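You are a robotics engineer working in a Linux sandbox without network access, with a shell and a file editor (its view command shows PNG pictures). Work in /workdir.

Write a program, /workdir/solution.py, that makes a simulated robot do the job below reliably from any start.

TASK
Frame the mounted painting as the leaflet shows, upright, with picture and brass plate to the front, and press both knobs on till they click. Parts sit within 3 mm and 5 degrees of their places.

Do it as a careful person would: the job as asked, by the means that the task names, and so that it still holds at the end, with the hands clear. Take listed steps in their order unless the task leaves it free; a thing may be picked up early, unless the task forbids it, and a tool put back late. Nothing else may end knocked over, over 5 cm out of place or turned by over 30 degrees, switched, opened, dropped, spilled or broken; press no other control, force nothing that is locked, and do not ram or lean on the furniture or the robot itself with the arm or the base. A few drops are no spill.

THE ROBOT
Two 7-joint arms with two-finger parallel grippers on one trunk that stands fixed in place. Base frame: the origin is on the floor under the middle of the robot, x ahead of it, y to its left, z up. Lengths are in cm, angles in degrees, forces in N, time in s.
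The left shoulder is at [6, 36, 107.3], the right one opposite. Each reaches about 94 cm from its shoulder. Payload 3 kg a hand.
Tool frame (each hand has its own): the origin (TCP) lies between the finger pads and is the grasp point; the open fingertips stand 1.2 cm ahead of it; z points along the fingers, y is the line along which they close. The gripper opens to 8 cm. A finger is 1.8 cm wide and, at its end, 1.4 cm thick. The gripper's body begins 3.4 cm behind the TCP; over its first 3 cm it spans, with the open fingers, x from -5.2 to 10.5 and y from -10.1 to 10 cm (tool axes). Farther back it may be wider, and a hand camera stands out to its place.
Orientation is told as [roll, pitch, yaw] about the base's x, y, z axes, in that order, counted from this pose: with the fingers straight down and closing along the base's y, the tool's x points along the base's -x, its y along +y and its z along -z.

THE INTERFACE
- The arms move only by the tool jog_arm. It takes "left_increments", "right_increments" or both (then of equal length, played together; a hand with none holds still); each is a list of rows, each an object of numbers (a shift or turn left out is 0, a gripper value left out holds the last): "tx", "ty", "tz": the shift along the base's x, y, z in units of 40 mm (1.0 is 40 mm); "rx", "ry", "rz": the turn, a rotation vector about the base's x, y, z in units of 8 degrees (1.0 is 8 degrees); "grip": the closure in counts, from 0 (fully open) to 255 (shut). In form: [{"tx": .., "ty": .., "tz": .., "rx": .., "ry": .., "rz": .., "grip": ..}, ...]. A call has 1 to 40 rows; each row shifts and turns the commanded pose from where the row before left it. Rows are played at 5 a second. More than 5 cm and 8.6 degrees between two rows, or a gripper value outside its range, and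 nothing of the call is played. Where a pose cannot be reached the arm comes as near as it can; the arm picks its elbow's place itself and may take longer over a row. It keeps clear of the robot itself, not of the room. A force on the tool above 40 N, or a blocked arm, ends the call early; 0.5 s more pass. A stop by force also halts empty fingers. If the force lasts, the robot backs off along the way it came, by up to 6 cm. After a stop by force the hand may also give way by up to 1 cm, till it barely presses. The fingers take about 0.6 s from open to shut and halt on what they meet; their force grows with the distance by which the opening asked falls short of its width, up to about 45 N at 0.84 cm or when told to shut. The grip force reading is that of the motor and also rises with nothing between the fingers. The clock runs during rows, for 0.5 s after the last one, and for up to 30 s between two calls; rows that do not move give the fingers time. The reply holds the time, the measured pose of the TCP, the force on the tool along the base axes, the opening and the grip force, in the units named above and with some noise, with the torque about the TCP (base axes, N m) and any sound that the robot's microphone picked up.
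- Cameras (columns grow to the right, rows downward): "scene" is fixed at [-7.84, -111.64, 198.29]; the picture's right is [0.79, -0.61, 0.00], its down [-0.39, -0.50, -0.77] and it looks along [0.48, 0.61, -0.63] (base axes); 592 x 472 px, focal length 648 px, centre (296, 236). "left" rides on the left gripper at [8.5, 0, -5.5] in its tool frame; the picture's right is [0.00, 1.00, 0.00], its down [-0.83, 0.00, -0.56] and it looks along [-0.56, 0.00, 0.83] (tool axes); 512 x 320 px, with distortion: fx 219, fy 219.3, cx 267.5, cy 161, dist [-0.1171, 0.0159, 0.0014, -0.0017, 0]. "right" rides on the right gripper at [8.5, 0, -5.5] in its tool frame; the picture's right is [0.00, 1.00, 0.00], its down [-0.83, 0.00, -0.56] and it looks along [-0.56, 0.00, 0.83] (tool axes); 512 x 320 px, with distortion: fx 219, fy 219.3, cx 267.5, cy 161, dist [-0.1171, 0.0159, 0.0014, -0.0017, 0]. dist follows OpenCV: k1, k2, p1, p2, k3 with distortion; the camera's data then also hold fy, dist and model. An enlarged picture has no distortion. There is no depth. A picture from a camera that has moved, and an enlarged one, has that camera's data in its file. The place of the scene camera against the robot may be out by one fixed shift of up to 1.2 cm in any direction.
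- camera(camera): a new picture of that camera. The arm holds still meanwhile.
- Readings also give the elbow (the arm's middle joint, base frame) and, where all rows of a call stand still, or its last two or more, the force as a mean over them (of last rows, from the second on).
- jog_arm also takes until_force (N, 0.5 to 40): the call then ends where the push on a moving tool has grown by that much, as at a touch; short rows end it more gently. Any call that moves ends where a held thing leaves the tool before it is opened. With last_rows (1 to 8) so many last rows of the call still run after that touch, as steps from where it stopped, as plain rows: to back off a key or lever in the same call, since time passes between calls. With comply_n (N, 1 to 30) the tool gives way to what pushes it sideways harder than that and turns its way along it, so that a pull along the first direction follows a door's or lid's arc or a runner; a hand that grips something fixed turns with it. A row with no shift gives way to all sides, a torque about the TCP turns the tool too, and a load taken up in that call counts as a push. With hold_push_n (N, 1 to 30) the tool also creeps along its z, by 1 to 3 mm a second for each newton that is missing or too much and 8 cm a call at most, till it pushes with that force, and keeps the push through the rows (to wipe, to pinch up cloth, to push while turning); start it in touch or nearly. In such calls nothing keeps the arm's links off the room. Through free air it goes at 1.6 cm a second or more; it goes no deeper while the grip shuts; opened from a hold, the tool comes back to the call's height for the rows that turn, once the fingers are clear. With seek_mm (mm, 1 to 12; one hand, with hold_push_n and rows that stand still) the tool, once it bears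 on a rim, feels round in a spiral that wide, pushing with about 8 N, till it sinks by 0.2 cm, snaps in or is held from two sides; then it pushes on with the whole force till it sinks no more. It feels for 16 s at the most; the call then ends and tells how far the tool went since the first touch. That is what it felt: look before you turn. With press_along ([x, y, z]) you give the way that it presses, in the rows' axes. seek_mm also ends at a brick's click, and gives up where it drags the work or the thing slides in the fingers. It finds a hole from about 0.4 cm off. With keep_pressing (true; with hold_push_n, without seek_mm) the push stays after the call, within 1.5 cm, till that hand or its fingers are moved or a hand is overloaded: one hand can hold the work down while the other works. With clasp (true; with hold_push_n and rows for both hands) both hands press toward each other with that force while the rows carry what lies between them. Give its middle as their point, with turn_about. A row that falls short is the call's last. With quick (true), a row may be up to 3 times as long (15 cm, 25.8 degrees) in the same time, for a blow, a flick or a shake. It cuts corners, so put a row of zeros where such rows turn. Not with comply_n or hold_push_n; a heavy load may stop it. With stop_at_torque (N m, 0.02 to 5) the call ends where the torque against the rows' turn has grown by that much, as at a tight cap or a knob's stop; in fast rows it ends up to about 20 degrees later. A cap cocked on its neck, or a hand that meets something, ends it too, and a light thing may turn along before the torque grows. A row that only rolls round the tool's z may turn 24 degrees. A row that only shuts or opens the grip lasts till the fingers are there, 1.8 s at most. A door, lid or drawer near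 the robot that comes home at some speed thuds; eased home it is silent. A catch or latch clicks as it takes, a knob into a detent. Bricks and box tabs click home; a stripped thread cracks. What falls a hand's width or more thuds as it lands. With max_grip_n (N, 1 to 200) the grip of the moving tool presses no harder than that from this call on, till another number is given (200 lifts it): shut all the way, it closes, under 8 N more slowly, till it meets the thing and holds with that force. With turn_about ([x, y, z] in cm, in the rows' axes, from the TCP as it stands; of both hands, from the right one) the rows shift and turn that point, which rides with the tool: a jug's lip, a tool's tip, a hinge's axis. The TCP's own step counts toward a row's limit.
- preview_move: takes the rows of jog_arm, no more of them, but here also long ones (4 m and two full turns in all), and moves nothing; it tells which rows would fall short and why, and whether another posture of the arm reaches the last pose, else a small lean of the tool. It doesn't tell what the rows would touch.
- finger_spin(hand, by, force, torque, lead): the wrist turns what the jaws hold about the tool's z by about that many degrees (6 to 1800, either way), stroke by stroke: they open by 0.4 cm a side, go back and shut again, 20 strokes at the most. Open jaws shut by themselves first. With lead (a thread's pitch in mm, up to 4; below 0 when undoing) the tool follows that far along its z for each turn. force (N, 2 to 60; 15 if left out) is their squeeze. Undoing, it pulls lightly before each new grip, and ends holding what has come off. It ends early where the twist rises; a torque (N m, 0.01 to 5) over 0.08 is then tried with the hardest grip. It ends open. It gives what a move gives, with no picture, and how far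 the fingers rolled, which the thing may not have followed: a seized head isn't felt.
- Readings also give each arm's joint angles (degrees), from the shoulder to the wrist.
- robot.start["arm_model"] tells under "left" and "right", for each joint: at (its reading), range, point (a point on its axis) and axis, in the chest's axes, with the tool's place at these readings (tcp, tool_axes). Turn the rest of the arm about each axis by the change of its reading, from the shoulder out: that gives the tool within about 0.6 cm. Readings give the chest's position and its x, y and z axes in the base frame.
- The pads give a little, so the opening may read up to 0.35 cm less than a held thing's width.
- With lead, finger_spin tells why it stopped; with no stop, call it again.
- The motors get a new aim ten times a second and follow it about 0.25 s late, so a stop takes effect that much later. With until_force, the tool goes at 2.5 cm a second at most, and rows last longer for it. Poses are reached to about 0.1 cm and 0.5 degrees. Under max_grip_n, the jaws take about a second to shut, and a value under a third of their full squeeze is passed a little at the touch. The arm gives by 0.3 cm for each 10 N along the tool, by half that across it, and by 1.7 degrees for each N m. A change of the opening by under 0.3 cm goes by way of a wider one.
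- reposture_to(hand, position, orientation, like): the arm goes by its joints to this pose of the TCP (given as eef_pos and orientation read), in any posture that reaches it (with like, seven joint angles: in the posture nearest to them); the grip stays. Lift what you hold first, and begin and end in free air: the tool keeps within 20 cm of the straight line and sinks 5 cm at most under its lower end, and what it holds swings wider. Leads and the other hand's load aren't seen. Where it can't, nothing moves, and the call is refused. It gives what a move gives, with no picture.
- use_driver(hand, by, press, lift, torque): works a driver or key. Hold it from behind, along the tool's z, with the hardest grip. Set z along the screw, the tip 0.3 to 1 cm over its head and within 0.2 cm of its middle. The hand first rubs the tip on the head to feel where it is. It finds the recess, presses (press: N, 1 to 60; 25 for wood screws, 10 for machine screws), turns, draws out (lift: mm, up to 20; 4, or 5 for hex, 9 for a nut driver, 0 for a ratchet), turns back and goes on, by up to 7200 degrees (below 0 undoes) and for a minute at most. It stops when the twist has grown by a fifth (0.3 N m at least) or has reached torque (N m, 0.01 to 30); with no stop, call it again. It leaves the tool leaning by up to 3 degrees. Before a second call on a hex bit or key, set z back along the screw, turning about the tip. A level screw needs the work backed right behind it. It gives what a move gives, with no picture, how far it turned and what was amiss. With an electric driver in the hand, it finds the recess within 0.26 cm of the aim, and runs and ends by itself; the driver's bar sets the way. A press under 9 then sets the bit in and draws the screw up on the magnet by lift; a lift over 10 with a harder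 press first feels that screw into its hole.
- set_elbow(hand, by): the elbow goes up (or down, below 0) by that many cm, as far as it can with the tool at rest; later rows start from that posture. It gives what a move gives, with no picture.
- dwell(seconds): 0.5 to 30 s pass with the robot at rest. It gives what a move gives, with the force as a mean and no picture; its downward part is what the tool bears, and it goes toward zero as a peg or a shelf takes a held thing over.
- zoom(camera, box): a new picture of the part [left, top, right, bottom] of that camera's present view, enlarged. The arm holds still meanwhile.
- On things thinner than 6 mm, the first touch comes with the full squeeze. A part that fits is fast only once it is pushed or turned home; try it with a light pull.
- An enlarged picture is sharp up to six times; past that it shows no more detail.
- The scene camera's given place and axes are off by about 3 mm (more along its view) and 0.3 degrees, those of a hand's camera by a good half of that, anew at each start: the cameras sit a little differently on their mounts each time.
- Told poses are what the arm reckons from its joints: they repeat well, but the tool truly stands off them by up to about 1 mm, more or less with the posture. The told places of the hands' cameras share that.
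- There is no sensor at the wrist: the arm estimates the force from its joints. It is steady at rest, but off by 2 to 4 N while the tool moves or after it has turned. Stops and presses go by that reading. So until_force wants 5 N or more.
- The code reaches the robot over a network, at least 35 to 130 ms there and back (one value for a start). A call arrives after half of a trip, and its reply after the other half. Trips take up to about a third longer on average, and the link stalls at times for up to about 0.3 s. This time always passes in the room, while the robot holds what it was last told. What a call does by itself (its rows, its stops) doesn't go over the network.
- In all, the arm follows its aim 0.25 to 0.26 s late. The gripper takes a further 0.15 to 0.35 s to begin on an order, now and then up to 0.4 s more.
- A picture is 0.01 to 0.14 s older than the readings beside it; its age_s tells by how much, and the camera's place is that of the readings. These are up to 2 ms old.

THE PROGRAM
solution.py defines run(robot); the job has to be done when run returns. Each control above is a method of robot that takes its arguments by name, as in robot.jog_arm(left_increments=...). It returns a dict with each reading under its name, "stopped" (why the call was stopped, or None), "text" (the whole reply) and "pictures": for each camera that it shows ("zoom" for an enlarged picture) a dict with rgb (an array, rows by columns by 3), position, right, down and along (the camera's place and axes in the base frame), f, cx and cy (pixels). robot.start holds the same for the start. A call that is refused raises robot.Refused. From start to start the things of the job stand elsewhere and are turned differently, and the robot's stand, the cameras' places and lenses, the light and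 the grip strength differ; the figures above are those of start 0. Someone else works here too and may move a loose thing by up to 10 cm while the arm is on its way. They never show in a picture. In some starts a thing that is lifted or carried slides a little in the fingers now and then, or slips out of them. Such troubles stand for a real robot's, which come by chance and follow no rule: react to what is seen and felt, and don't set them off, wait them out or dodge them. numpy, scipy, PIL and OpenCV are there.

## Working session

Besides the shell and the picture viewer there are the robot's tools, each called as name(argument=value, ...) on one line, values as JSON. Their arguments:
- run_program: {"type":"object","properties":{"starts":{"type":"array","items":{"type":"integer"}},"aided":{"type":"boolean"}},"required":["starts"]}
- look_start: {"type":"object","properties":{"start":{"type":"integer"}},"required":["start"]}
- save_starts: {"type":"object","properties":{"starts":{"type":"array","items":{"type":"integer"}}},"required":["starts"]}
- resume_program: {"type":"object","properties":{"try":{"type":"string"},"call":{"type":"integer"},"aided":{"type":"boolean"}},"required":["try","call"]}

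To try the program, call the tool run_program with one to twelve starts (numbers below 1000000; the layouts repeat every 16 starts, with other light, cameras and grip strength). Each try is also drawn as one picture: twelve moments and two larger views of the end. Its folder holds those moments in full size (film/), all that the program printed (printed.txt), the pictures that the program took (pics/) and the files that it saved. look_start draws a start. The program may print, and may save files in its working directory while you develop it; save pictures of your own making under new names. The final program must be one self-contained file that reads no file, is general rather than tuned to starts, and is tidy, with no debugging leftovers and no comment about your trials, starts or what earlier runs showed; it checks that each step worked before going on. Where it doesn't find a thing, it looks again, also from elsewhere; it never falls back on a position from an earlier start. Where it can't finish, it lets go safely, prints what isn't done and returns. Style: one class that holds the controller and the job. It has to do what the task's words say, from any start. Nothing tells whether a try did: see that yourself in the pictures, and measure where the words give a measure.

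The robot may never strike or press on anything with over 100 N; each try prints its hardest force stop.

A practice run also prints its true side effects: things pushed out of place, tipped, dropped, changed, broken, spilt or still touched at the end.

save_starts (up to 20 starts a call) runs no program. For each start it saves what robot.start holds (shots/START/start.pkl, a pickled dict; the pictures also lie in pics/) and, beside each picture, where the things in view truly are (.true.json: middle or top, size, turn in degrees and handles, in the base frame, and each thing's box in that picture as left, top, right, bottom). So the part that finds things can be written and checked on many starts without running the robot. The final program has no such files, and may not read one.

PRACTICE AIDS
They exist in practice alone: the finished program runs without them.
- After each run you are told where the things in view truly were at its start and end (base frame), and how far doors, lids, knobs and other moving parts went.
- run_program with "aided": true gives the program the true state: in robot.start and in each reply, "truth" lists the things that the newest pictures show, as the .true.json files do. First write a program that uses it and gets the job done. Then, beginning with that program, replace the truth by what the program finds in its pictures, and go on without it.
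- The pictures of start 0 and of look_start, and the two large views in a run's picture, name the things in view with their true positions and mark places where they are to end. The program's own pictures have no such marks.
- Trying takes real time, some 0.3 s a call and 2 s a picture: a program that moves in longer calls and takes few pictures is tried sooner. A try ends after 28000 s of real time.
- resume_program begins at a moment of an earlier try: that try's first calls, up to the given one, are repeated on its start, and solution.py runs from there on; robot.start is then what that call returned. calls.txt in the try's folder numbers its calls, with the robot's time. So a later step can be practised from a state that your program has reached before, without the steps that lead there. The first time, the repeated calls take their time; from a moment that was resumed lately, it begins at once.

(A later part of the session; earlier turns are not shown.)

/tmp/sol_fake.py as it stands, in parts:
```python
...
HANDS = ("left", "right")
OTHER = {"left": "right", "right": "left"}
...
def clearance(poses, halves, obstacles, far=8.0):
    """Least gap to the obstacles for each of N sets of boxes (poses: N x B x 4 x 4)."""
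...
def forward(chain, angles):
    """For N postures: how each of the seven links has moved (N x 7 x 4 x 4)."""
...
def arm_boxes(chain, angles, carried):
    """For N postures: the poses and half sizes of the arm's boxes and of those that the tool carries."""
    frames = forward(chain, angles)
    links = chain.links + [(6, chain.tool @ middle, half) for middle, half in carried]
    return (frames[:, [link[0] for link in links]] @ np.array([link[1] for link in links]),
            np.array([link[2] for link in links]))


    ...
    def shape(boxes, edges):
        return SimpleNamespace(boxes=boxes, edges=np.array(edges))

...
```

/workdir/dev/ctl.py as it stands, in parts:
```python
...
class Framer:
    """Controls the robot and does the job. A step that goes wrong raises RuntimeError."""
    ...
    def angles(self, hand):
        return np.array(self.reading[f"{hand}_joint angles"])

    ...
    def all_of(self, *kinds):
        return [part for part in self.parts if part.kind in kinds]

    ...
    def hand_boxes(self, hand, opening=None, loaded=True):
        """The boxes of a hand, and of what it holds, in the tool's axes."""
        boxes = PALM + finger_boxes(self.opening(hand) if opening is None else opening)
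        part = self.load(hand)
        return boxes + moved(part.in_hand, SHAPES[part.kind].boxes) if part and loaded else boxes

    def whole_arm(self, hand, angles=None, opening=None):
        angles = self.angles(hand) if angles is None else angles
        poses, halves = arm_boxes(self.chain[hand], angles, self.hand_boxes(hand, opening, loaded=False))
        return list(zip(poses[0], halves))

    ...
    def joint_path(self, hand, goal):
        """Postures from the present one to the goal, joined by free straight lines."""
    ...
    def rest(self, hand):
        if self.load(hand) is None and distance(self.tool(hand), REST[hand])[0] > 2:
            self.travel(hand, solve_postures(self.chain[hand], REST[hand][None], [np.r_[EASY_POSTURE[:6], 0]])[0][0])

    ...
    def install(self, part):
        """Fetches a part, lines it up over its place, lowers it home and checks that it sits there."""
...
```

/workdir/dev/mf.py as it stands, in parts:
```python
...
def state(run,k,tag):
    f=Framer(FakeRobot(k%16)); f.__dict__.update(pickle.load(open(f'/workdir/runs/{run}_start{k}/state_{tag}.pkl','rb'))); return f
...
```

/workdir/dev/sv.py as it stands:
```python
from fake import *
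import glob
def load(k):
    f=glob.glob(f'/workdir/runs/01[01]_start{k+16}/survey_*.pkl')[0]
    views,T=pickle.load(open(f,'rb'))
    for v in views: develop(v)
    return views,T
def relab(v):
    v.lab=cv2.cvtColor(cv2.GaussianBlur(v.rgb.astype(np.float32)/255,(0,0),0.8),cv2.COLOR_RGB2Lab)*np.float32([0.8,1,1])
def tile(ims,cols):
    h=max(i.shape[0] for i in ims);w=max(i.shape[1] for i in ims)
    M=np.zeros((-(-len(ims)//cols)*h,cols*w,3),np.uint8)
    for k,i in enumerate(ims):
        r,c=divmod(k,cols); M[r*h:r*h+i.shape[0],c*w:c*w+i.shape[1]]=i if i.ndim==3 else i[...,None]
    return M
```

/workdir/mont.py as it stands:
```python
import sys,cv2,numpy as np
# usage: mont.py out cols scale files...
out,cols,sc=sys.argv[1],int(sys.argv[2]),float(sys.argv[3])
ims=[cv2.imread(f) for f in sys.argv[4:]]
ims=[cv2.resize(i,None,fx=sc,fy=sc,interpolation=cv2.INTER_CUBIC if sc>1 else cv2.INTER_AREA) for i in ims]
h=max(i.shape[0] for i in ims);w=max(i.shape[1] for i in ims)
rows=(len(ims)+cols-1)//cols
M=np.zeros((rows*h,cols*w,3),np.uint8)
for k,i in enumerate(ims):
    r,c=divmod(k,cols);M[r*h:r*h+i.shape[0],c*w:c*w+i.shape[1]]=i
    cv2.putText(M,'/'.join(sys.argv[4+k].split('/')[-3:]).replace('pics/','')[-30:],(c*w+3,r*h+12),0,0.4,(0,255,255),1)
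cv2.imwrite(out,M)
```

```bash
cd /workdir/dev; sed -n 1,330p geo.py
```

```text
"""Frames a painting with two arms: plinth, posts, four sheets, rail and knobs."""
import itertools
import re
from types import SimpleNamespace

import cv2
import numpy as np
from scipy.spatial.transform import Rotation

# Lengths are in cm and angles in degrees. A pose is a 4 x 4 matrix; a box is a
# pair (pose of its middle, half sizes).
HANDS = ("left", "right")
OTHER = {"left": "right", "right": "left"}
SIDE = {"left": 1, "right": -1}
X, Y, Z = np.eye(3)


def shift(x=0.0, y=0.0, z=0.0):
    pose = np.eye(4)
    pose[:3, 3] = x if np.ndim(x) else (x, y, z)
    return pose


def turn(axis, degrees):
    pose = np.eye(4)
    pose[:3, :3] = Rotation.from_rotvec(np.asarray(axis) * degrees, degrees=True).as_matrix()
    return pose


def placed(x, y, z, yaw=0.0):
    return shift(x, y, z) @ turn(Z, yaw)


def inverse(pose):
    back = np.eye(4)
    back[:3, :3] = pose[:3, :3].T
    back[:3, 3] = -pose[:3, :3].T @ pose[:3, 3]
    return back


def squared(pose):
    """The pose with the rounding errors taken out of its axes."""
    exact = shift(pose[:3, 3])
    left, _, right = np.linalg.svd(pose[:3, :3])
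    exact[:3, :3] = left @ right
    return exact


def apply(pose, points):
    return np.asarray(points, float) @ pose[:3, :3].T + pose[:3, 3]


def unit(v):
    return v / np.maximum(np.linalg.norm(v, axis=-1, keepdims=True), 1e-9)


def difference(a, b):
    """Shift and turn (rotation vector, base axes) that lead from pose a to pose b."""
    spin = Rotation.from_matrix(b[:3, :3] @ a[:3, :3].T).as_rotvec(degrees=True)
    return b[:3, 3] - a[:3, 3], spin


def distance(a, b):
    return tuple(float(np.linalg.norm(d)) for d in difference(a, b))


def between(a, b, share):
    step, spin = difference(a, b)
    pose = turn(spin, share) @ a
    pose[:3, 3] = a[:3, 3] + step * share
    return pose


def yaw_of(pose):
    return float(np.degrees(np.arctan2(pose[1, 0], pose[0, 0])))


def box(low, high):
    low, high = np.array(low, float), np.array(high, float)
    return shift((low + high) / 2), np.abs(high - low) / 2


def moved(pose, boxes):
    return [(pose @ middle, half) for middle, half in boxes]


def stacked(boxes):
    return np.array([b[0] for b in boxes]), np.array([b[1] for b in boxes])


def gaps(poses_a, halves_a, poses_b, halves_b):
    """For pairs of boxes, a lower bound of their distance (below 0: they overlap)."""
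    ra, rb = poses_a[:, :3, :3], poses_b[:, :3, :3]
    r = np.einsum("nki,nkj->nij", ra, rb)
    t = np.einsum("nki,nk->ni", ra, poses_b[:, :3, 3] - poses_a[:, :3, 3])
    size = np.abs(r)
    out_a = np.abs(t) - halves_a - np.einsum("nij,nj->ni", size, halves_b)
    out_b = np.abs(np.einsum("nij,ni->nj", r, t)) - halves_b - np.einsum("nij,ni->nj", size, halves_a)
    gap = np.maximum(out_a.max(1), out_b.max(1))
    for out in (out_a, out_b):
        gap = np.where(gap > 0, np.maximum(gap, np.linalg.norm(np.maximum(out, 0), axis=1)), gap)
    for i, j in itertools.product(range(3), repeat=2):
        i1, i2, j1, j2 = (i + 1) % 3, (i + 2) % 3, (j + 1) % 3, (j + 2) % 3
        length = np.sqrt(np.maximum(1 - r[:, i, j] ** 2, 1e-9))
        apart = (np.abs(t[:, i2] * r[:, i1, j] - t[:, i1] * r[:, i2, j])
                 - halves_a[:, i1] * size[:, i2, j] - halves_a[:, i2] * size[:, i1, j]
                 - halves_b[:, j1] * size[:, i, j2] - halves_b[:, j2] * size[:, i, j1])
        gap = np.where(length > 0.05, np.maximum(gap, apart / length), gap)
    return gap


def clearance(poses, halves, obstacles, far=8.0):
    """Least gap to the obstacles for each of N sets of boxes (poses: N x B x 4 x 4)."""
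    least = np.full(len(poses), far)
    if obstacles:
        others, other_halves = stacked(obstacles)
        local = np.einsum("oki,nbok->nboi", others[:, :3, :3], poses[:, :, None, :3, 3] - others[:, :3, 3])
        outside = np.linalg.norm(np.maximum(np.abs(local) - other_halves, 0), axis=-1)
        n, b, o = np.nonzero(outside - np.linalg.norm(halves, axis=1)[:, None] < far)
        if len(n):
            np.minimum.at(least, n, gaps(poses[n, b], halves[b], others[o], other_halves[o]))
    return least


def box_clearance(frames, boxes, obstacles):
    """Least gap to the obstacles of a rigid set of boxes at each of the frames."""
    middles, halves = stacked(boxes)
    return clearance(np.array(frames)[:, None] @ middles, halves, obstacles)


# ---------------------------------------------------------------- the robot

DOWN = turn(Y, 180)
PALM = [box((-2.8, -10.5, -6.0), (2.8, 10.5, -3.2)), box((-3.5, -10.6, -10.5), (3.5, 10.6, -6.0)),
        box((7.0, -2.0, -8.8), (11.3, 2.0, -4.2)), box((3, -1, -10.5), (8, 1, -6)),
        box((-5.6, -2.6, -9.0), (-2, 2.6, -4.1)), box((-5, -5, -16), (5, 5, -10.5))]
TRUNK = [box((-40, -60, 0), (24, 60, 76)), box((-30, -18, 70), (10, 18, 122))]
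SHOULDER = {hand: box((-8, 24 * SIDE[hand], 70), (17, 48 * SIDE[hand], 116)) for hand in HANDS}
ARM_LENGTH, WRIST_OFFSET, FLANGE = 71.7, 8.8, 20.7
EASY_POSTURE = np.array([15.0, 10, 5, 110, 0, 70, -45])


def finger_boxes(opening):
    half = opening / 2
    return [box((-0.95, side * a, low), (0.95, side * b, high)) for side in (1, -1)
            for a, b, low, high in ((half, half + 1.45, -0.9, 1.2), (half + 0.3, half + 2.7, -3.4, -0.9))]


def tool_pose(position, orientation):
    pose = shift(np.array(position))
    pose[:3, :3] = Rotation.from_euler("xyz", orientation, degrees=True).as_matrix() @ DOWN[:3, :3]
    return pose


def camera_mount(reading, hand):
    """The pose of a hand's camera in the tool's axes, as the robot tells it."""
    picture = reading["pictures"][hand]
    pose = shift(np.array(picture["position"]))
    pose[:3, :3] = np.c_[picture["right"], picture["down"], picture["along"]]
    return squared(inverse(tool_pose(reading[f"{hand}_eef_pos"], reading[f"{hand}_orientation"])) @ pose)


def arm_chain(reading, hand):
    """The arm's joint axes and link boxes in the base frame, at the model's joint angles."""
    model = reading["arm_model"][hand]
    chest = shift(np.array(reading["chest position"]))
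    chest[:3, :3] = np.array(reading["chest axes"]).T
    points, axes = apply(chest, model["point"]), unit(np.array(model["axis"]) @ chest[:3, :3].T)
    tool = shift(np.array(model["tcp"]))
    tool[:3, :3] = Rotation.from_matrix(np.array(model["tool_axes"]).T).as_matrix()
    tool = chest @ tool

    def frame(origin, z, y):
        pose = shift(origin)
        y = unit(y - z * (y @ z))
        pose[:3, :3] = np.c_[np.cross(y, z), y, z]
        return pose

    reach = tool[:3, 2]
    upper = frame(points[1], unit(points[3] - points[1]), axes[3])
    fore = frame(points[4], axes[4] * np.sign(axes[4] @ (points[3] - points[4])), axes[5])
    wrist = frame(points[4], reach, np.cross(reach, tool[:3, 3] - points[4]))
    links = [(2, upper, box((-7, -10, 20), (7, 10, 39))),
             (4, fore, box((-6, -6, 16), (6, 6, 42))),
             (4, fore, box((-5.5, -6.5, -5.5), (5.5, 13.5, 18))),
             (5, wrist, box((-5.5, -5.5, -5.5), (13.8, 5.5, 6))),
             (6, tool @ turn(Z, 45), box((-3.3, -9.3, -16), (3.3, 0, -10.7)))]
    return SimpleNamespace(at=np.array(model["at"]), limits=np.array(model["range"]), points=points, axes=axes,
                           tool=tool, links=[(j, pose @ b[0], b[1]) for j, pose, b in links])


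def forward(chain, angles):
    """For N postures: how each of the seven links has moved (N x 7 x 4 x 4)."""
    change = np.radians(np.atleast_2d(angles) - chain.at)
    skew = np.cross(np.eye(3)[None], chain.axes[:, None])
    spins = np.eye(3) + np.sin(change)[..., None, None] * skew + (1 - np.cos(change))[..., None, None] * (skew @ skew)
    frames = np.zeros(change.shape + (4, 4))
    frames[..., :3, :3], frames[..., 3, 3] = spins, 1
    frames[..., :3, 3] = chain.points - (spins @ chain.points[..., None])[..., 0]
    for j in range(1, 7):
        frames[:, j] = frames[:, j - 1] @ frames[:, j]
    return frames


def arm_boxes(chain, angles, carried):
    """For N postures: the poses and half sizes of the arm's boxes and of those that the tool carries."""
    frames = forward(chain, angles)
    links = chain.links + [(6, chain.tool @ middle, half) for middle, half in carried]
    return (frames[:, [link[0] for link in links]] @ np.array([link[1] for link in links]),
            np.array([link[2] for link in links]))


def solve_postures(chain, poses, seeds, rounds=45, relax=0.25):
    """Joint angles that put the tool at each pose, and whether each was reached."""
    angles = np.array(seeds, float)
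    low, high = chain.limits[:, 0] + 9, chain.limits[:, 1] - 9
    low[3] = 38
    middle, span = (low + high) / 2, (high - low) / 2
    for left in range(rounds, -1, -1):
        frames = forward(chain, angles)
        tool = frames[:, 6] @ chain.tool
        spin = Rotation.from_matrix(poses[:, :3, :3] @ tool[:, :3, :3].transpose(0, 2, 1)).as_rotvec()
        error = np.c_[(poses[:, :3, 3] - tool[:, :3, 3]) / 40, spin]
        size = np.linalg.norm(error, axis=1, keepdims=True)
        if left == 0:
            return angles, size[:, 0] < 0.003
        axes = (frames[..., :3, :3] @ chain.axes[..., None])[..., 0]
        points = (frames[..., :3, :3] @ chain.points[..., None])[..., 0] + frames[..., :3, 3]
        jacobian = np.concatenate([np.cross(axes, tool[:, None, :3, 3] - points) / 40, axes], axis=2)
        normal = jacobian.transpose(0, 2, 1) @ jacobian + (1e-4 + 0.02 * size[..., None]) * np.eye(6)
        pull = -((angles - middle) / span) ** 7 - np.radians(angles - EASY_POSTURE) * [0.2, 0, 0.4, 0, 0, 0, 0]
        pull *= relax if left > 6 else 0
        rest = error * np.minimum(1, 0.4 / np.maximum(size, 1e-9)) - (pull[:, None] @ jacobian)[:, 0]
        step = pull + (jacobian @ np.linalg.solve(normal, rest[..., None]))[..., 0]
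        angles = np.clip(angles + np.degrees(step), low, high)


def posture_cost(chain, angles):
    """How near to the joints' ends, how stretched and how twisted the postures are."""
    room = np.minimum(angles - chain.limits[:, 0], chain.limits[:, 1] - angles)
    room[..., 3] = np.minimum(room[..., 3], angles[..., 3] - 30)
    twist = ((angles - EASY_POSTURE) / [120, 400, 90, 400, 130, 400, 400]) ** 2
    return (np.maximum(1 - room / 40, 0) ** 2).sum(-1) * 3 + twist.sum(-1)


# ---------------------------------------------------------------- the parts

def box_edges(middle, half, sharp=True):
    """Rows of: both ends of an edge, the normals of its two faces, and 1 if it shows as a crease."""
    rows = []
    for axis, a, b in itertools.product(range(3), (-1, 1), (-1, 1)):
        along, first, second = np.roll(middle[:3, :3].T, -axis, 0)
        sizes = np.roll(half, -axis)
        centre = middle[:3, 3] + a * sizes[1] * first + b * sizes[2] * second
        rows.append(np.r_[centre - sizes[0] * along, centre + sizes[0] * along, a * first, b * second, sharp])
    return rows


def rim_edges(corners, normal):
    return [np.r_[a, b, normal, normal, 1] for a, b in zip(corners, np.roll(corners, -1, 0))]


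def circle(radius, y, z, count=20):
    angle = np.linspace(0, 2 * np.pi, count, endpoint=False)
    return np.c_[radius * np.cos(angle), y + radius * np.sin(angle), np.full(count, z)]


def turned_edges(profile, creases=()):
    """Edges of a body turned about z from (radius, z) pairs; but for the creases they show only on its outline."""
    rings = np.array([circle(radius, 0, z) for radius, z in profile])
    ahead = np.roll(rings, -1, 1)
    normals = unit(np.cross(ahead[:-1] + ahead[1:] - rings[:-1] - rings[1:], rings[1:] - rings[:-1]))
    rows = []
    for i, k in itertools.product(range(len(profile) - 1), range(rings.shape[1])):
        rows.append(np.r_[rings[i, k], rings[i + 1, k], normals[i, k], normals[i, k - 1], 0])
        if i:
            rows.append(np.r_[rings[i, k], ahead[i, k], normals[i, k], normals[i - 1, k], i in creases])
    return rows


def rectangle(half_x, half_y, y, z):
    return np.array([(-half_x, y - half_y, z), (half_x, y - half_y, z), (half_x, y + half_y, z), (-half_x, y + half_y, z)])


# A part's axes are those it has in the finished frame: x to the back, z up. A post's
# grooves face its +y. The plinth's origin is on its top, every other part's at its foot.
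SOCKET_Y, PLINTH_HEIGHT = 6.9, 2.4
POST_HEIGHT, TENON, DOWEL = 18.0, 1.8, 2.2
SHEET_WIDTH, SHEET_HEIGHT, SLOT_FLOOR = 12.7, 17.8, 0.6
RAIL_HEIGHT, KNOB_HEIGHT = 1.4, 2.2
GROOVE_X = {"board": 0.99, "painting": 0.33, "mount": -0.33, "pane": -0.99}


def make_shapes():
    def shape(boxes, edges):
        return SimpleNamespace(boxes=boxes, edges=np.array(edges))

    plinth = box((-4, -10.5, -PLINTH_HEIGHT), (4, 10.5, 0))
    sockets = [e for y in (SOCKET_Y, -SOCKET_Y) for e in rim_edges(rectangle(1.14, 0.74, y, 0), Z)]
    post = box((-1.6, -1.1, 0), (1.6, 1.1, POST_HEIGHT))
    tenon = box((-1.1, -0.7, -TENON), (1.1, 0.7, 0))
    tip = POST_HEIGHT + DOWEL
    dowel = turned_edges([(0.4, POST_HEIGHT), (0.4, tip - 0.25), (0.28, tip), (0.01, tip)])
    unbroken = [e for e in box_edges(*post) if not (e[1] > 0 and e[4] > 0 and e[2] == e[5])]
    rail = box((-1.8, -8.8, 0), (1.8, 8.8, RAIL_HEIGHT))
    holes = [e for y in (SOCKET_Y, -SOCKET_Y) for e in rim_edges(circle(0.5, y, RAIL_HEIGHT, 12), Z)]
    knob = [(0.01, 0), (0.94, 0), (0.94, 0.95), (1.05, 1.35), (1.05, 1.78), (0.81, 2.04), (0.42, 2.22), (0.01, 2.28)]
    block = box((-3, -4, 0), (3, 4, 2.6))
    page = box((-0.1, -21, 0), (0.1, 21, 30.5))
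    leaflet = moved(turn(Y, 30), [page, box((0.3, -21, 0), (24, 21, 30))])
    pad = np.array([[(0.87, 4.9, 0.78), (0.87, 4.9, -0.4)], [(0.57, 4.82, -0.55), (-0.57, 4.82, -0.55)],
                    [(0.87, 4.75, 0.93), (0.87, 4.1, 0.93)], [(-0.87, 4.65, -0.55), (-0.87, 4.15, -0.55)]])
    shapes = {
        "open pads": shape([box((-0.1, -4, -0.1), (0.1, 4, 0.1))],
                           [np.r_[a, b, X, X, 1] for side in (1, -1) for a, b in pad * [1, side, 1]]),
        "plinth": shape([plinth], box_edges(*plinth) + sockets),
        "post": shape([post, tenon, box((-0.3, -0.3, POST_HEIGHT), (0.3, 0.3, tip))],
                      unbroken + [e for e in box_edges(*tenon) if min(e[2], e[5]) < -1] + dowel),
        "rail": shape([rail], box_edges(*rail) + holes),
        "knob": shape([box((-1.0, -1.0, 0), (1.0, 1.0, KNOB_HEIGHT))], turned_edges(knob, (1, 4))),
        "block": shape([block], box_edges(*block)),
        "leaflet": shape(leaflet, box_edges(*leaflet[0], sharp=False)),
    }
    for name in GROOVE_X:
        half = 0.12 if name == "board" else 0.1
        sheet = box((-half, -SHEET_WIDTH / 2, 0), (half, SHEET_WIDTH / 2, SHEET_HEIGHT))
        window = [e for side in (1, -1) for e in rim_edges(np.array(
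            [(side * half, y, z) for y, z in ((-4.42, 2.2), (4.42, 2.2), (4.42, 15.6), (-4.42, 15.6))]), side * X)]
        shapes[name] = shape([sheet], box_edges(*sheet, sharp=False) + (window if name == "mount" else []))
    return shapes
```

```bash
cd /workdir/dev; cat fake.py mf.py; grep -n "^\[2[345]" ../runs/020_start59/log.txt | cut -c1-250 | head -40; ls ../runs/020_start59/pics | tail -5
```

```text
import sys,pickle,json,time,traceback,importlib.util,warnings
warnings.filterwarnings('ignore')
import numpy as np
np.set_printoptions(precision=2, suppress=True, linewidth=200)
src=open('/workdir/dev/geo.py').read()+open('/workdir/dev/ctl.py').read()
import os
if not os.path.exists('/tmp/sol_fake.py') or open('/tmp/sol_fake.py').read()!=src: open('/tmp/sol_fake.py','w').write(src)
sys.path.insert(0,'/tmp')
from sol_fake import *
import sol_fake as S
TN={'frame plinth':'plinth','grooved post':'post','clear pane':'pane','window mount':'mount','mounted painting':'painting','backing board':'board','top rail':'rail','brass knob':'knob','slotted block':'block','framing leaflet':'leaflet'}
def truth(k):
    T={}
    for c in('scene','left','right'):
        d=json.load(open(f'/workdir/shots/{k}/pics/000_{c}.true.json'))
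        for t in (d if isinstance(d,list) else d['things']):
            T[(TN.get(t['name']),)+tuple(t['centre'])]=t
    return T
def part_of(kind,c,yaw):
    P=placed(*c,yaw+90)
    P=P@{'plinth':shift(0,0,1.2),'post':turn(Y,90)@turn(Z,180)@shift(0,0,-9.2),'rail':shift(0,0,-.7),'knob':shift(0,0,-1.1),'block':shift(0,0,-1.3),'leaflet':shift(-7,0,-13.3)@turn(Y,25)}.get(kind,shift(0,0,-8.9))
    return new_part(kind,P)
class Refused(Exception): pass
class FakeRobot:
    Refused=Refused
    def __init__(s,k):
        s.start=pickle.load(open(f'/workdir/shots/{k}/start.pkl','rb'))
        s.chain={h:arm_chain(s.start,h) for h in HANDS}
        s.q={h:np.array(s.start[h+'_joint angles']) for h in HANDS}; s.w={h:8.0 for h in HANDS}; s.n=0; s.next_width=0
    def tool(s,h): return forward(s.chain[h],s.q[h])[0,6]@s.chain[h].tool
    def reply(s,stopped=None):
        s.n+=1
        r={'stopped':stopped,'text':'','time':s.n}
        for h in HANDS:
            T=s.tool(h); r[h+'_eef_pos']=T[:3,3].tolist(); r[h+'_orientation']=Rotation.from_matrix((T@inverse(DOWN))[:3,:3]).as_euler('xyz',degrees=True).tolist()
            r[h+'_joint angles']=s.q[h].tolist(); r[h+'_grip_width']=s.w[h]; r[h+'_force']=[0,0,0]; r[h+'_ft_torque']=[0,0,0]
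        return r
    def reposture_to(s,hand,position,orientation,like):
        s.q[hand]=np.array(like); return s.reply()
    def dwell(s,seconds): return s.reply()
    def jog_arm(s,**a):
        for h in HANDS:
            if h+'_increments' not in a: continue
            T=s.tool(h); rows=a[h+'_increments']
            for i,r in enumerate(rows):
                p=T[:3,3]+4*np.array([r.get(k,0) for k in('tx','ty','tz')])
                T=turn(np.array([r.get(k,0) for k in('rx','ry','rz')]),8)@T; T[:3,3]=p
                if 'grip' in r: s.w[h]=max(8*(1-r['grip']/255),s.next_width if r['grip']==255 else 0)
                if i%3==2 or i==len(rows)-1:
                    q,ok=solve_postures(s.chain[h],T[None],[s.q[h]],6,0.0); s.q[h]=q[0]
            if distance(s.tool(h),T)[0]>0.5: print('   !! jog short',h,distance(s.tool(h),T),s.q[h])
        return s.reply('touch' if a.get('until_force')==6 and len(rows)==8 else None)
class FakeFramer(Framer):
    def photo(s,*a,**k): s.pics=getattr(s,'pics',0)+1; return None
    def measure(s,views,bodies,*a,**k): return [(1.0,100)]*len(bodies)
    def refind(s,*a,**k): pass
    def still_there(s,*a): return True
    def calibrate(s,*a): pass
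    def check_seat(s,p,h): s.clicked=True; return 1.0,0.0
    def find_grooves(s,p,h):
        if not hasattr(p,'fl'): p.fl=1; p.pose,p.in_hand=p.pose@turn(Z,180),p.in_hand@turn(Z,180)
    def inspect_load(s,*a,**k): return True
    def best_fit(s,*a,**k): return 1.0
    def close_on(s,hand,part,grasp):
        s.robot.next_width=grasp_width(part.kind,grasp); return Framer.close_on(s,hand,part,grasp)
    def take_hold(s,hand,part):
        Framer.take_hold(s,hand,part); g=inverse(part.in_hand)
        if s.verbose: print('  hold',hand,part.kind,'at',g[:3,3],'z',g[:3,2],'tool',s.tool(hand)[:3,3],s.tool(hand)[:3,2],'q',s.angles(hand).round(),'cpu',round(time.process_time(),1))
    def slide_aside(s,p,k):
        a=p.pose; Framer.slide_aside(s,p,k); s.notes.append(f'slide {p.kind} {difference(a,p.pose)[0][:2].round()} {difference(a,p.pose)[1][2]:.0f}')
    def match(s,p,*a): return -distance(p.pose,s.was)[1]
    def examine(s,p): s.was=p.pose; Framer.examine(s,p); p.pose=s.was
    def park(s,p,*k):
        Framer.park(s,p,*k); s.notes.append(f'park {p.kind} {middle_of(p)[:2].round()}')
    def pick(s,p,plan):
        Framer.pick(s,p,plan)
        if any(plan.approach[1:]): s.notes.append(f'{p.kind} {plan.hand[0]} {plan.approach[1:]} y{plan.approach[0][1,3]:.0f} c{plan.cost:.1f}')
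    def report(s,e): raise e
    def survey(s):
        if s.parts: return
        s.parts=pickle.load(open(f'/workdir/dev/lay{s.k}.pkl','rb')); s.table_low[:2]=54.3,-76.5
        for p in s.parts: p.home=p.examined=False
def make(k,verbose=True):
    f=FakeFramer(FakeRobot(k)); f.k=k; f.notes=[]; f.verbose=verbose; return f
if __name__=='__main__':
    for k in map(int,sys.argv[1:]):
        f=make(k,len(sys.argv)<4); t=time.process_time()
        try: f.run(); print(k,'OK',f.robot.n,'calls',f.pics,'pics',round(time.process_time()-t),'s','; '.join(f.notes))
        except RuntimeError as e: print(k,'FAIL',e,[x.name for x in traceback.extract_tb(e.__traceback__)][2:],round(time.process_time()-t),'s','; '.join(f.notes))
from sv import *
import __main__
def state(run,k,tag):
    f=Framer(FakeRobot(k%16)); f.__dict__.update(pickle.load(open(f'/workdir/runs/{run}_start{k}/state_{tag}.pkl','rb'))); return f
def meas(run,k,n):
    views,bodies,others,cs,o=pickle.load(open(glob.glob(f'/workdir/runs/{run}_start{k}/m{n:04d}_*.pkl')[-1],'rb'))
    for v in views: develop(v)
    return views,bodies,others,cs,o
if __name__=='__main__':
    f=state('012',8,124); views,bodies,others,cs,o=meas('012',8,127)
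    f.parts=others+bodies[0][0]; v=views[0]
    m=f.mask(v); print(f.table_tint, np.median(v.tint[m>0.5],0))
    cv2.imwrite('/tmp/a.png',np.hstack([v.rgb[...,::-1],np.uint8(np.dstack([m]*3)*255)]))
def part_pkl(run,k,n):
    views,part,others,rest=pickle.load(open(sorted(glob.glob(f'/workdir/runs/{run}_start{k}/m{n:04d}_*_[rb]e*.pkl'))[-1],'rb'))
    for v in views: develop(v)
    tag=max(int(x.split('_')[-1][:-4]) for x in glob.glob(f'/workdir/runs/{run}_start{k}/state_*.pkl'))
    f=state(run,k,tag); f.parts=others+[part]
    return f,views,part,rest
5:[25 37s] SURVEY 15 [('leaflet', [106.0, -14.5, 88.2]), ('plinth', [78.1, -14.3, 76.2]), ('mount', [74.2, 17.2, 84.5]), ('pane', [68.8, -49.6, 84.5]), ('board', [87.7, 6.7, 84.5]), ('painting', [88.3, -43.7, 84.5]), ('rail', [62.8, -15.4, 75.7]), ('
94:[231 399s]    m0231_037_post_best 0.9 [-0.12  0.    0.09  0.   -0.38 -0.  ] 
95:[233 403s]     jog left {'until_force': 9} [73.18, 6.33, 109.15] F [-0.5, 0.3, 0.5] w 5.65 []
96:[234 404s] hold left post at [ 0.    0.05 17.5 ] z [-0.  0. -1.] w 3.17 tool [ 73.18   6.33 109.14] q [   3.   31.   18.   79.   26.   65. -162.]
97:[241 416s] REFUSED reposture_to it found no way there; nothing moved
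98:[242 420s]     jog right {} [48.59, -22.18, 115.74] F [-0.2, -0.5, 1.4] w 4.64 ['right hand out of reach, approached as far as the arm can: row 11 (row 11: the arm would meet the other arm; s']
99:[242 420s] TROUBLE the right arm was stopped on its way ['install', 'install', 'present', 'look_at', 'travel']
100:[242 420s] STATE 242 cpu 79
101:[256 443s] SURVEY 15 [('leaflet', [106.0, -14.5, 88.2]), ('plinth', [64.2, -6.2, 76.1]), ('mount', [74.2, 17.2, 84.5]), ('pane', [68.8, -49.6, 84.5]), ('board', [87.7, 6.7, 84.5]), ('painting', [88.3, -43.7, 84.5]), ('rail', [59.9, 18.0, 75.7]), 
102:[256 443s] STATE 256 cpu 80
103:[256 443s] === install post
104:[256 443s] REFUSED reposture_to it found no way there; nothing moved
105:[257 447s]     jog right {} [48.62, -22.23, 115.73] F [-0.5, 0.2, 1.1] w 7.96 ['right hand out of reach, approached as far as the arm can: row 11 (row 11: the arm would meet the other arm; s']
106:[257 447s] TROUBLE the right arm was stopped on its way ['install', 'install', 'present', 'look_at', 'travel']
107:[257 447s] STATE 257 cpu 81
598_zoom.png
605_zoom.json
605_zoom.png
606_zoom.json
606_zoom.png
```

View /workdir/runs/020_start49/film.png

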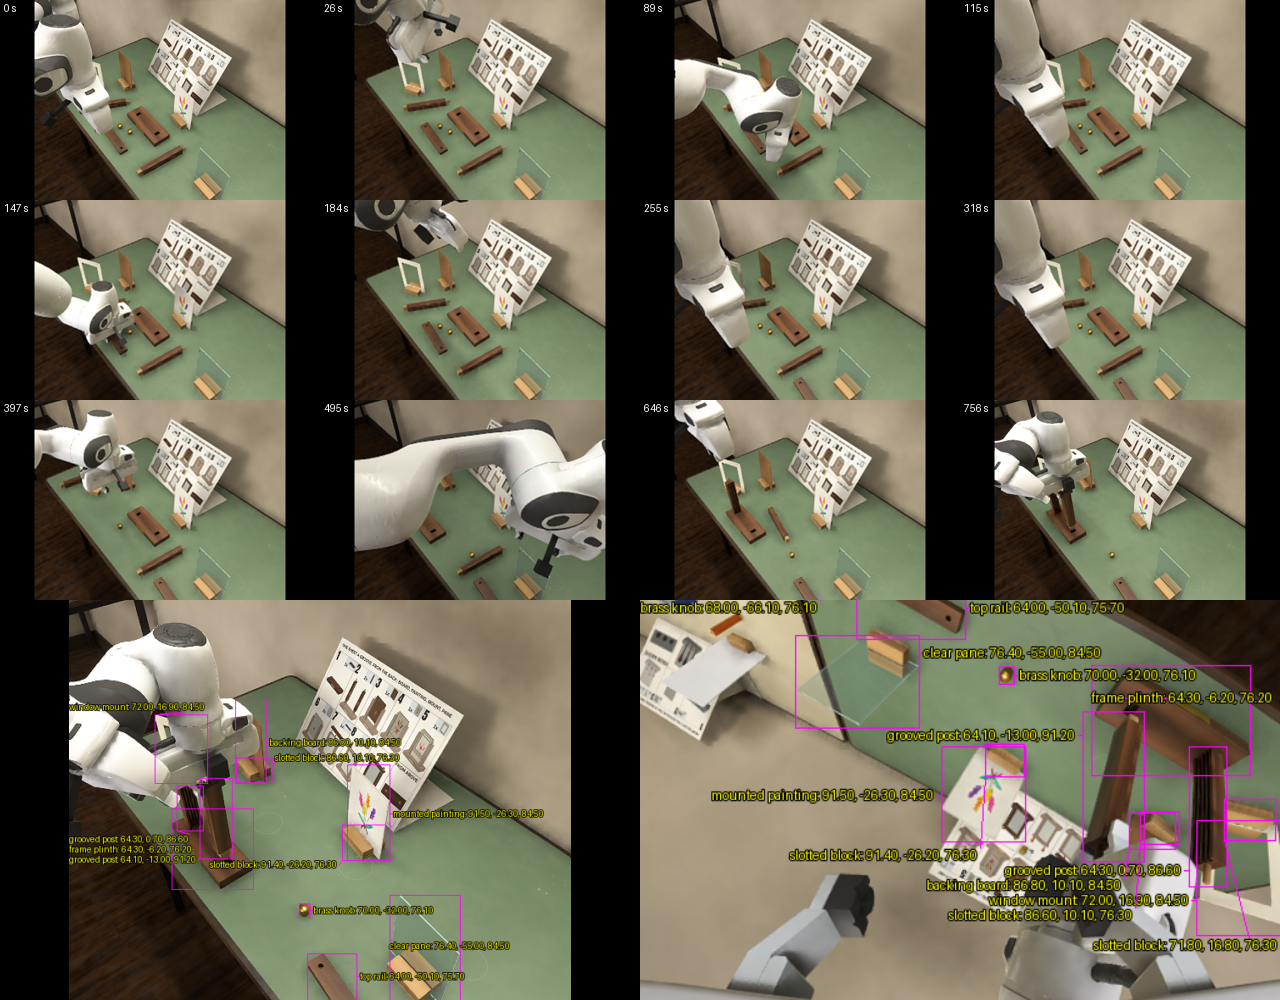

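```bash
cd /workdir/dev; cat > k.py <<'E'
from mf import *
class F(FakeFramer):
    def travel(s,h,goal):
        s.last=(h,s.angles(h),goal)
        path=s.joint_path(h,goal); line=np.concatenate([np.linspace(a,b,20) for a,b in zip([s.angles(h)]+path,path)])
        P,H=arm_boxes(s.chain[h],line,s.hand_boxes(h,loaded=False)); other=s.whole_arm(OTHER[h])
        G=np.array([[clearance(P[:,i:i+1],H[i:i+1],[o],20) for o in other] for i in range(len(H))])
        i,j,k=np.unravel_index(G.argmin(),G.shape); e=np.unravel_index(G[...,-1].argmin(),G.shape[:2])
        print(h,'min',G.min().round(1),(int(i),int(j),int(k),len(line)),'end',G[...,-1].min().round(1),tuple(map(int,e)),(forward(s.chain[h],goal)[0,6]@s.chain[h].tool)[:3,3],goal.round(),s.angles(OTHER[h]).round())
        Framer.travel(s,h,goal)
for k,tag in((59,206),(61,None)):
    import glob
    tags=sorted(int(x.split('_')[-1][:-4]) for x in glob.glob(f'/workdir/runs/020_start{k}/state_*.pkl')); print(tags)
    f=state('020',k,tag or tags[1]); f.__class__=F; f.notes=[]; f.verbose=True
    for h in HANDS: f.rest(h)
    p=[p for p in f.all_of('post') if not p.home][0]; f.install(p)
E
export OMP_NUM_THREADS=1 OPENBLAS_NUM_THREADS=1; python3 k.py
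```

```text
[154, 206, 242, 256, 257, 269, 289, 327, 370, 406, 448, 488, 525]
left min 20 (0, 0, 0, 20) end 20 (0, 0) [ 46.  40. 120.] [  0. -29.  -5. 128.  -2.  80.  -4.] [  6.   6.   2. 120.  -0.  54.   8.]
right min 20 (0, 0, 0, 20) end 20 (0, 0) [ 46. -40. 120.] [  0. -29.  -5. 128.  -2.  80.  -4.] [  0. -29.  -5. 128.  -2.  80.  -4.]
right min 20 (0, 0, 0, 40) end 20 (0, 0) [ 65.5  -33.67  83.55] [  4.  28.  -2. 117.   2.  35.   0.] [  0. -29.  -5. 128.  -2.  80.  -4.]
  hold right post at [-0.45  0.    5.5 ] z [1. 0. 0.] tool [ 65.5  -33.67  77.05] [ 0. -0. -1.] q [  4.  37.  -2. 115.   2.  28.   0.] cpu 2.7
right min 20 (0, 0, 0, 40) end 20 (0, 0) [72.62 -0.67 99.44] [  10.   42.   10.   78.   56.   68. -102.] [  0. -29.  -5. 128.  -2.  80.  -4.]
left min 4 (6, 1, 19, 20) end 4 (6, 1) [ 59.67   1.05 117.57] [ 27.   2.  11. 109. -34.  50.  22.] [  10.   42.   10.   78.   56.   68. -102.]
left min 1 (6, 2, 18, 40) end 8 (5, 2) [ 73.37   9.93 114.49] [   4.   28.   13.   75.   29.   73. -163.] [  10.   42.   10.   78.   56.   68. -102.]
  hold left post at [ 0.   0.  17.4] z [ 0.  0. -1.] tool [ 73.07   6.32 109.1 ] [-0.05 -0.56 -0.83] q [   6.   30.   13.   80.   29.   66. -163.] cpu 3.7
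right min 8 (2, 5, 0, 20) end 20 (0, 0) [ 46. -40. 120.] [  0. -29.  -5. 128.  -2.  80.  -4.] [   6.   30.   13.   80.   29.   66. -163.]
left min 15 (2, 6, 19, 20) end 15 (2, 6) [ 64.21 -13.1   99.52] [ 35.  45.   9.  62.  -6.  73. -47.] [  0. -29.  -5. 128.  -2.  80.  -4.]
right min 2 (9, 2, 19, 60) end 5 (5, 5) [ 45.57 -13.96  98.09] [ 20. -14.   9. 155. -77.  21.  64.] [ 35.  45.   9.  62.  -6.  73. -47.]
[154, 208, 244, 258, 259, 271, 272, 285, 308, 349, 387, 429, 467, 504, 537]
left min 19 (6, 2, 0, 20) end 20 (0, 0) [ 46.  40. 120.] [  0. -29.  -5. 128.  -2.  80.  -4.] [  4. -19.   5. 142.   2.  57.   7.]
right min 20 (0, 0, 0, 20) end 20 (0, 0) [ 46. -40. 120.] [  0. -29.  -5. 128.  -2.  80.  -4.] [  0. -29.  -5. 128.  -2.  80.  -4.]
right min 20 (0, 0, 0, 40) end 20 (0, 0) [ 68.52 -32.75  83.31] [  7.  30.  -4. 121.   4.  14.   1.] [  0. -29.  -5. 128.  -2.  80.  -4.]
  hold right post at [-0.43  0.    3.38] z [0.97 0.   0.26] tool [ 70.2  -32.75  77.03] [ 0.26 -0.   -0.97] q [  6.  40.  -3. 115.   4.  10.   0.] cpu 6.6
right min 20 (0, 0, 0, 80) end 20 (0, 0) [ 67.23   1.3  106.69] [ 13.  27.  10.  90.  51.  63. -91.] [  0. -29.  -5. 128.  -2.  80.  -4.]
left min 9 (5, 2, 19, 20) end 9 (5, 2) [ 51.15  10.48 121.33] [ 21. -27.   8. 143. -22.  20.  33.] [ 13.  27.  10.  90.  51.  63. -91.]
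left min 8 (5, 3, 1, 40) end 14 (5, 2) [ 68.23  18.66 117.54] [  -2.   14.    4.   95.   57.   81. -186.] [ 13.  27.  10.  90.  51.  63. -91.]
  hold left post at [-0.   0.  17.4] z [ 0. -0. -1.] tool [ 67.88  13.23 113.99] [-0.05 -0.84 -0.55] q [   1.   16.    6.   98.   59.   74. -187.] cpu 8.3
right min 12 (9, 11, 0, 20) end 20 (0, 0) [ 46. -40. 120.] [  0. -29.  -5. 128.  -2.  80.  -4.] [   1.   16.    6.   98.   59.   74. -187.]
left min 15 (2, 6, 39, 40) end 15 (2, 6) [ 64.21 -12.99  99.56] [ 35.  45.   8.  62.  -6.  73. -48.] [  0. -29.  -5. 128.  -2.  80.  -4.]
right min 3 (5, 6, 33, 40) end 4 (5, 6) [ 44.4  -11.93  96.36] [ 26. -10.  14. 153. -86.  38.  54.] [ 35.  45.   8.  62.  -6.  73. -48.]
```

```bash
cd /workdir/dev; ./lg 020 51 445 560 230
```

```text
[450 734s] m0450_085_pane_refind 0.92 [ 0.01 -0. 0. -0.22 -0.03 -1.19] up 1.0
[452 739s] jog right {'uf': 9} [66.33, -47.11, 91.56] F [0.8, 0.0, 1.6] w 3.22 []
[453 739s] m0453_086_pane_still 0.87 110 [ 0.01 0. -0. 0.16 0.06 0.57]
[454 740s] hold right pane at [ 0. -0.08 15.88] z [ 0. 0. -1.] w 0.18 tool [ 66.32 -47.1 91.58] q [ -2. 22. -8. 114. 1. 42. -22.]
[465 762s] m0465_087_pane_best 1.01 [-0.35 -0.01 1.04 0.01 0.22 0. ] NOTE slid
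[465 762s] fit m0465_088_pane [('pane', 0.99, 97, ([ 0. , 0.15, -0.11, 0.57, -0. , -0. ])), ('plinth', 0.96, 414, ([ 0.14, -0.01, 0.03, 0.09, -0.13, -0.22]))] [([-0.13, 0.11, -0.05, 0.2 , 0.13, -0.1 ])]
[467 765s] jog right {'uf': 8} [63.39, -6.68, 113.02] F [-1.5, -1.3, -0.5] w 0.18 []
[469 765s] m0469_089_pane_best 1.03 [ 0.06 -0. 0.12 0.01 -0.16 -0. ] 
[469 765s] fit m0469_090_pane [('pane', 0.93, 97, ([ 0. , 0.06, -0.21, -0.03, -0. , 0. ])), ('plinth', 0.94, 429, ([ 0.01, -0.03, -0.01, 0.05, -0.15, 0.02]))] [([-0.08, 0.12, -0.06, 0.16, 0.17, -0.15])]
[474 771s] settled 5 miss [-0.01 0.02 -0.25] [ 0.03 0.04 -0.25]
[475 774s] jog right {'uf': 6} [63.39, -7.53, 112.41] F [0.3, 0.7, -0.7] w 0.18 []
[476 777s] jog right {'uf': 8} [63.39, -6.85, 111.71] F [0.5, -1.0, -0.9] w 0.18 []
[478 777s] m0478_091_pane_best 0.96 [ 0.06 -0. -1.98 0. -0.07 -0. ] NOTE slid
[478 777s] fit m0478_092_pane [('pane', 0.97, 96, ([ 0. , 0.01, -0.14, 0.03, -0. , 0. ])), ('plinth', 0.95, 427, ([-0.02, -0.04, 0.1 , 0.22, -0.16, 0.14]))] [([-0.03, 0.07, 0.01, 0.13, 0.25, -0.14])]
[478 777s] fit m0478_093_post [('post', 0.89, 65, ([-0.01, -0.02, -0. , -0.19, -0.03, 0.47])), ('post', 0.95, 86, ([-0. , 0.02, -0. , 0.16, -0.02, 1. ]))] 
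[478 777s] TAP pane right [0. 0.] OUT depth -0.81 foot [-0.04 -0.07] [-0.04 0.26 0.01]
[481 781s] jog right {'uf': 8} [63.3, -6.76, 111.64] F [-1.4, 0.0, 1.4] w 0.18 []
[483 781s] m0483_094_pane_best 0.99 [ 0.07 -0. -0.2 0. 0.23 -0. ] 
[483 781s] fit m0483_095_pane [('pane', 0.94, 98, ([ 0. , 0.08, -0.16, 0.11, -0. , 0. ])), ('plinth', 0.94, 421, ([ 0.01, 0.06, -0.05, 0.08, -0.16, -0.12]))] [([-0.11, 0.08, -0.01, 0.22, 0.15, -0.13])]
[485 784s] settled 2 miss [-0.03 0.01 -0.1 ] [-0.01 0.15 0.23]
[486 787s] jog right {'uf': 6} [63.38, -7.39, 110.62] F [0.1, 0.5, 2.3] w 0.18 []
[487 790s] jog right {'uf': 8} [63.32, -6.81, 109.89] F [0.1, -2.0, -1.9] w 0.18 []
[489 790s] m0489_096_pane_best 0.88 [ 0.12 -0. -1.89 0. 0.23 -0. ] NOTE slid
[489 790s] fit m0489_097_pane [('pane', 0.94, 97, ([ 0.01, 0.1 , -0.21, 0.04, -0. , 0. ])), ('plinth', 0.97, 424, ([ 0. , -0.01, -0.05, 0.05, -0.14, -0.01]))] [([-0.11, 0.12, -0.03, 0.22, 0.17, -0.18])]
[489 790s] fit m0489_098_post [('post', 0.96, 65, ([-0.04, -0.02, -0. , -0.11, 0.08, 0.26])), ('post', 0.98, 86, ([-0. , 0.01, -0. , 0.06, -0.02, 0.66]))] 
[489 790s] TAP pane right [-0.03 0.03] OUT depth -0.84 foot [-0.01 -0.04] [ 0.21 -0.27 -0.35]
[492 794s] jog right {'uf': 8} [63.37, -6.69, 109.8] F [-1.2, 1.1, 2.1] w 0.18 []
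[494 794s] m0494_099_pane_best 0.98 [ 0.05 -0. 0.1 0. -0.1 -0. ] 
[494 794s] fit m0494_100_pane [('pane', 0.89, 97, ([ 0. , 0.06, -0.23, -0.01, -0. , 0. ])), ('plinth', 0.97, 426, ([-0.02, -0. , -0.01, 0.07, -0.09, -0.07]))] [([-0.13, 0.1 , -0.05, 0.2 , 0.19, -0.13])]
[499 800s] settled 5 miss [ 0.02 0. -0.21] [ 0.09 0.28 -0.27]
[500 803s] jog right {'uf': 6} [63.55, -7.42, 109.15] F [1.1, -1.8, 0.1] w 0.18 []
[501 806s] jog right {'uf': 8} [63.36, -6.8, 108.5] F [-1.6, 2.0, -0.4] w 0.18 []
[503 806s] m0503_101_pane_best 0.83 [ 0.08 -0. -1.58 0. -0.07 -0. ] NOTE slid
[503 806s] fit m0503_102_pane [('pane', 0.89, 98, ([ 0. , 0.09, -0.25, 0.07, -0. , 0. ])), ('plinth', 0.97, 421, ([ 0.01, -0.01, -0. , 0.06, -0.15, 0. ]))] [([-0.11, 0.1 , -0.07, 0.21, 0.19, -0.14])]
[503 806s] fit m0503_103_post [('post', 0.94, 64, ([-0.02, -0.02, -0. , -0.11, 0.03, 0.4 ])), ('post', 0.97, 86, ([ 0. , 0.01, -0. , 0.06, -0.03, 0.55]))] 
[503 806s] TAP pane right [ 0.01 -0.06] OUT depth -0.47 foot [-0. -0.05] [ 0.24 -0.05 0.21]
[506 810s] jog right {'uf': 8} [63.36, -6.67, 108.7] F [0.7, 0.5, 0.6] w 0.18 []
[508 810s] m0508_104_pane_best 0.91 [ 0.06 -0. -0.07 0. -0. -0. ] 
[508 810s] fit m0508_105_pane [('pane', 0.88, 97, ([ 0. , 0.07, -0.22, 0.01, -0. , -0. ])), ('plinth', 0.96, 422, ([-0. , 0.02, 0.02, 0.09, -0.16, -0.04]))] [([-0.12, 0.09, -0.04, 0.24, 0.19, -0.14])]
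[513 816s] settled 5 miss [ 0.02 0.02 -0.22] [ 0.41 -0.15 0.23]
[514 819s] jog right {'uf': 6} [63.36, -7.31, 107.91] F [-1.6, 0.5, -0.6] w 0.18 []
[515 822s] jog right {'uf': 8} [63.41, -6.78, 107.33] F [-0.3, 0.4, -0.4] w 0.18 []
[517 822s] m0517_106_pane_best 0.87 [ 0.04 -0. 0.68 0. -0.21 -0. ] 
[517 822s] fit m0517_107_pane [('pane', 0.71, 88, ([ 0. , 0. , -0.26, -0.16, -0. , -0. ])), ('plinth', 0.99, 410, ([-0.04, -0.06, 0.01, 0.1 , -0.09, 0.12]))] [([-0.06, 0.07, -0.02, 0.17, 0.31, -0.16])]
[517 822s] fit m0517_108_post [('post', 0.98, 63, ([-0.03, -0.02, -0. , -0.11, 0.07, 0.24])), ('post', 0.94, 86, ([-0. , 0.01, -0. , 0.1 , -0.02, 0.7 ]))] 
[517 822s] TAP pane right [0.05 0.06] in depth 1.83 foot [ 0.04 -0.04] [ 0.16 -0.02 0.13]
[518 828s] jog right {'uf': 9} [63.38, -6.66, 96.52] F [-0.6, -0.1, -0.7] w 0.18 []
[519 828s] fit m0519_109_post [('post', 0.94, 45, ([ 0.04, -0.04, -0. , -0.18, 0.45, 2.07])), ('post', 0.91, 48, ([0.03, 0.01, 0. , 1.08, 0.39, 1.08]))] 
[519 828s] NOTE wedged
[520 832s] TROUBLE the pane jams in its grooves ['install', 'install', 'push_home']
[533 852s] SURVEY 15 [('leaflet', [103.2, -17.1, 88.2]), ('plinth', [64.4, -6.3, 76.1]), ('block', [65.6, -41.2, 76.3]), ('block', [75.6, 13.3, 76.3]), ('block', [88.5, 6.3, 76.3]), ('block', [84.7, -45.0, 76.3]), ('rail', [60.0, 
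[533 852s] === install pane
[539 863s] m0539_110_pane_best 0.63 [-0.45 0. 2.33 -0. 0.58 -0. ] NOTE slid
[546 875s] m0546_111_pane_best 0.08 [0. 0. 0. 0. 0. 0.] 
[548 878s] jog left {'uf': 9} [66.15, 10.68, 98.74] F [0.3, 1.1, 0.2] w 2.7 []
[549 879s] hold left pane at [0. 4.97 9.1 ] z [-0. -0.87 -0.5 ] w 0.18 tool [66.16 10.68 98.73] q [ 10. 16. 9. 119. 82. 32. -117.]
[560 898s] m0560_112_pane_best 0.94 [ 0.15 0.01 0.88 -0.01 0.24 0.02] NOTE slid
```

```bash
cd /workdir/runs/020_start51; python3 ../../mont.py /tmp/a.png 1 0.75 m0469_089_pane_best.jpg m0478_091_pane_best.jpg m0489_096_pane_best.jpg m0517_106_pane_best.jpg; python3 -c "
import cv2;print(cv2.imread('/tmp/a.png').shape)"
```

```text
(960, 768, 3)
```

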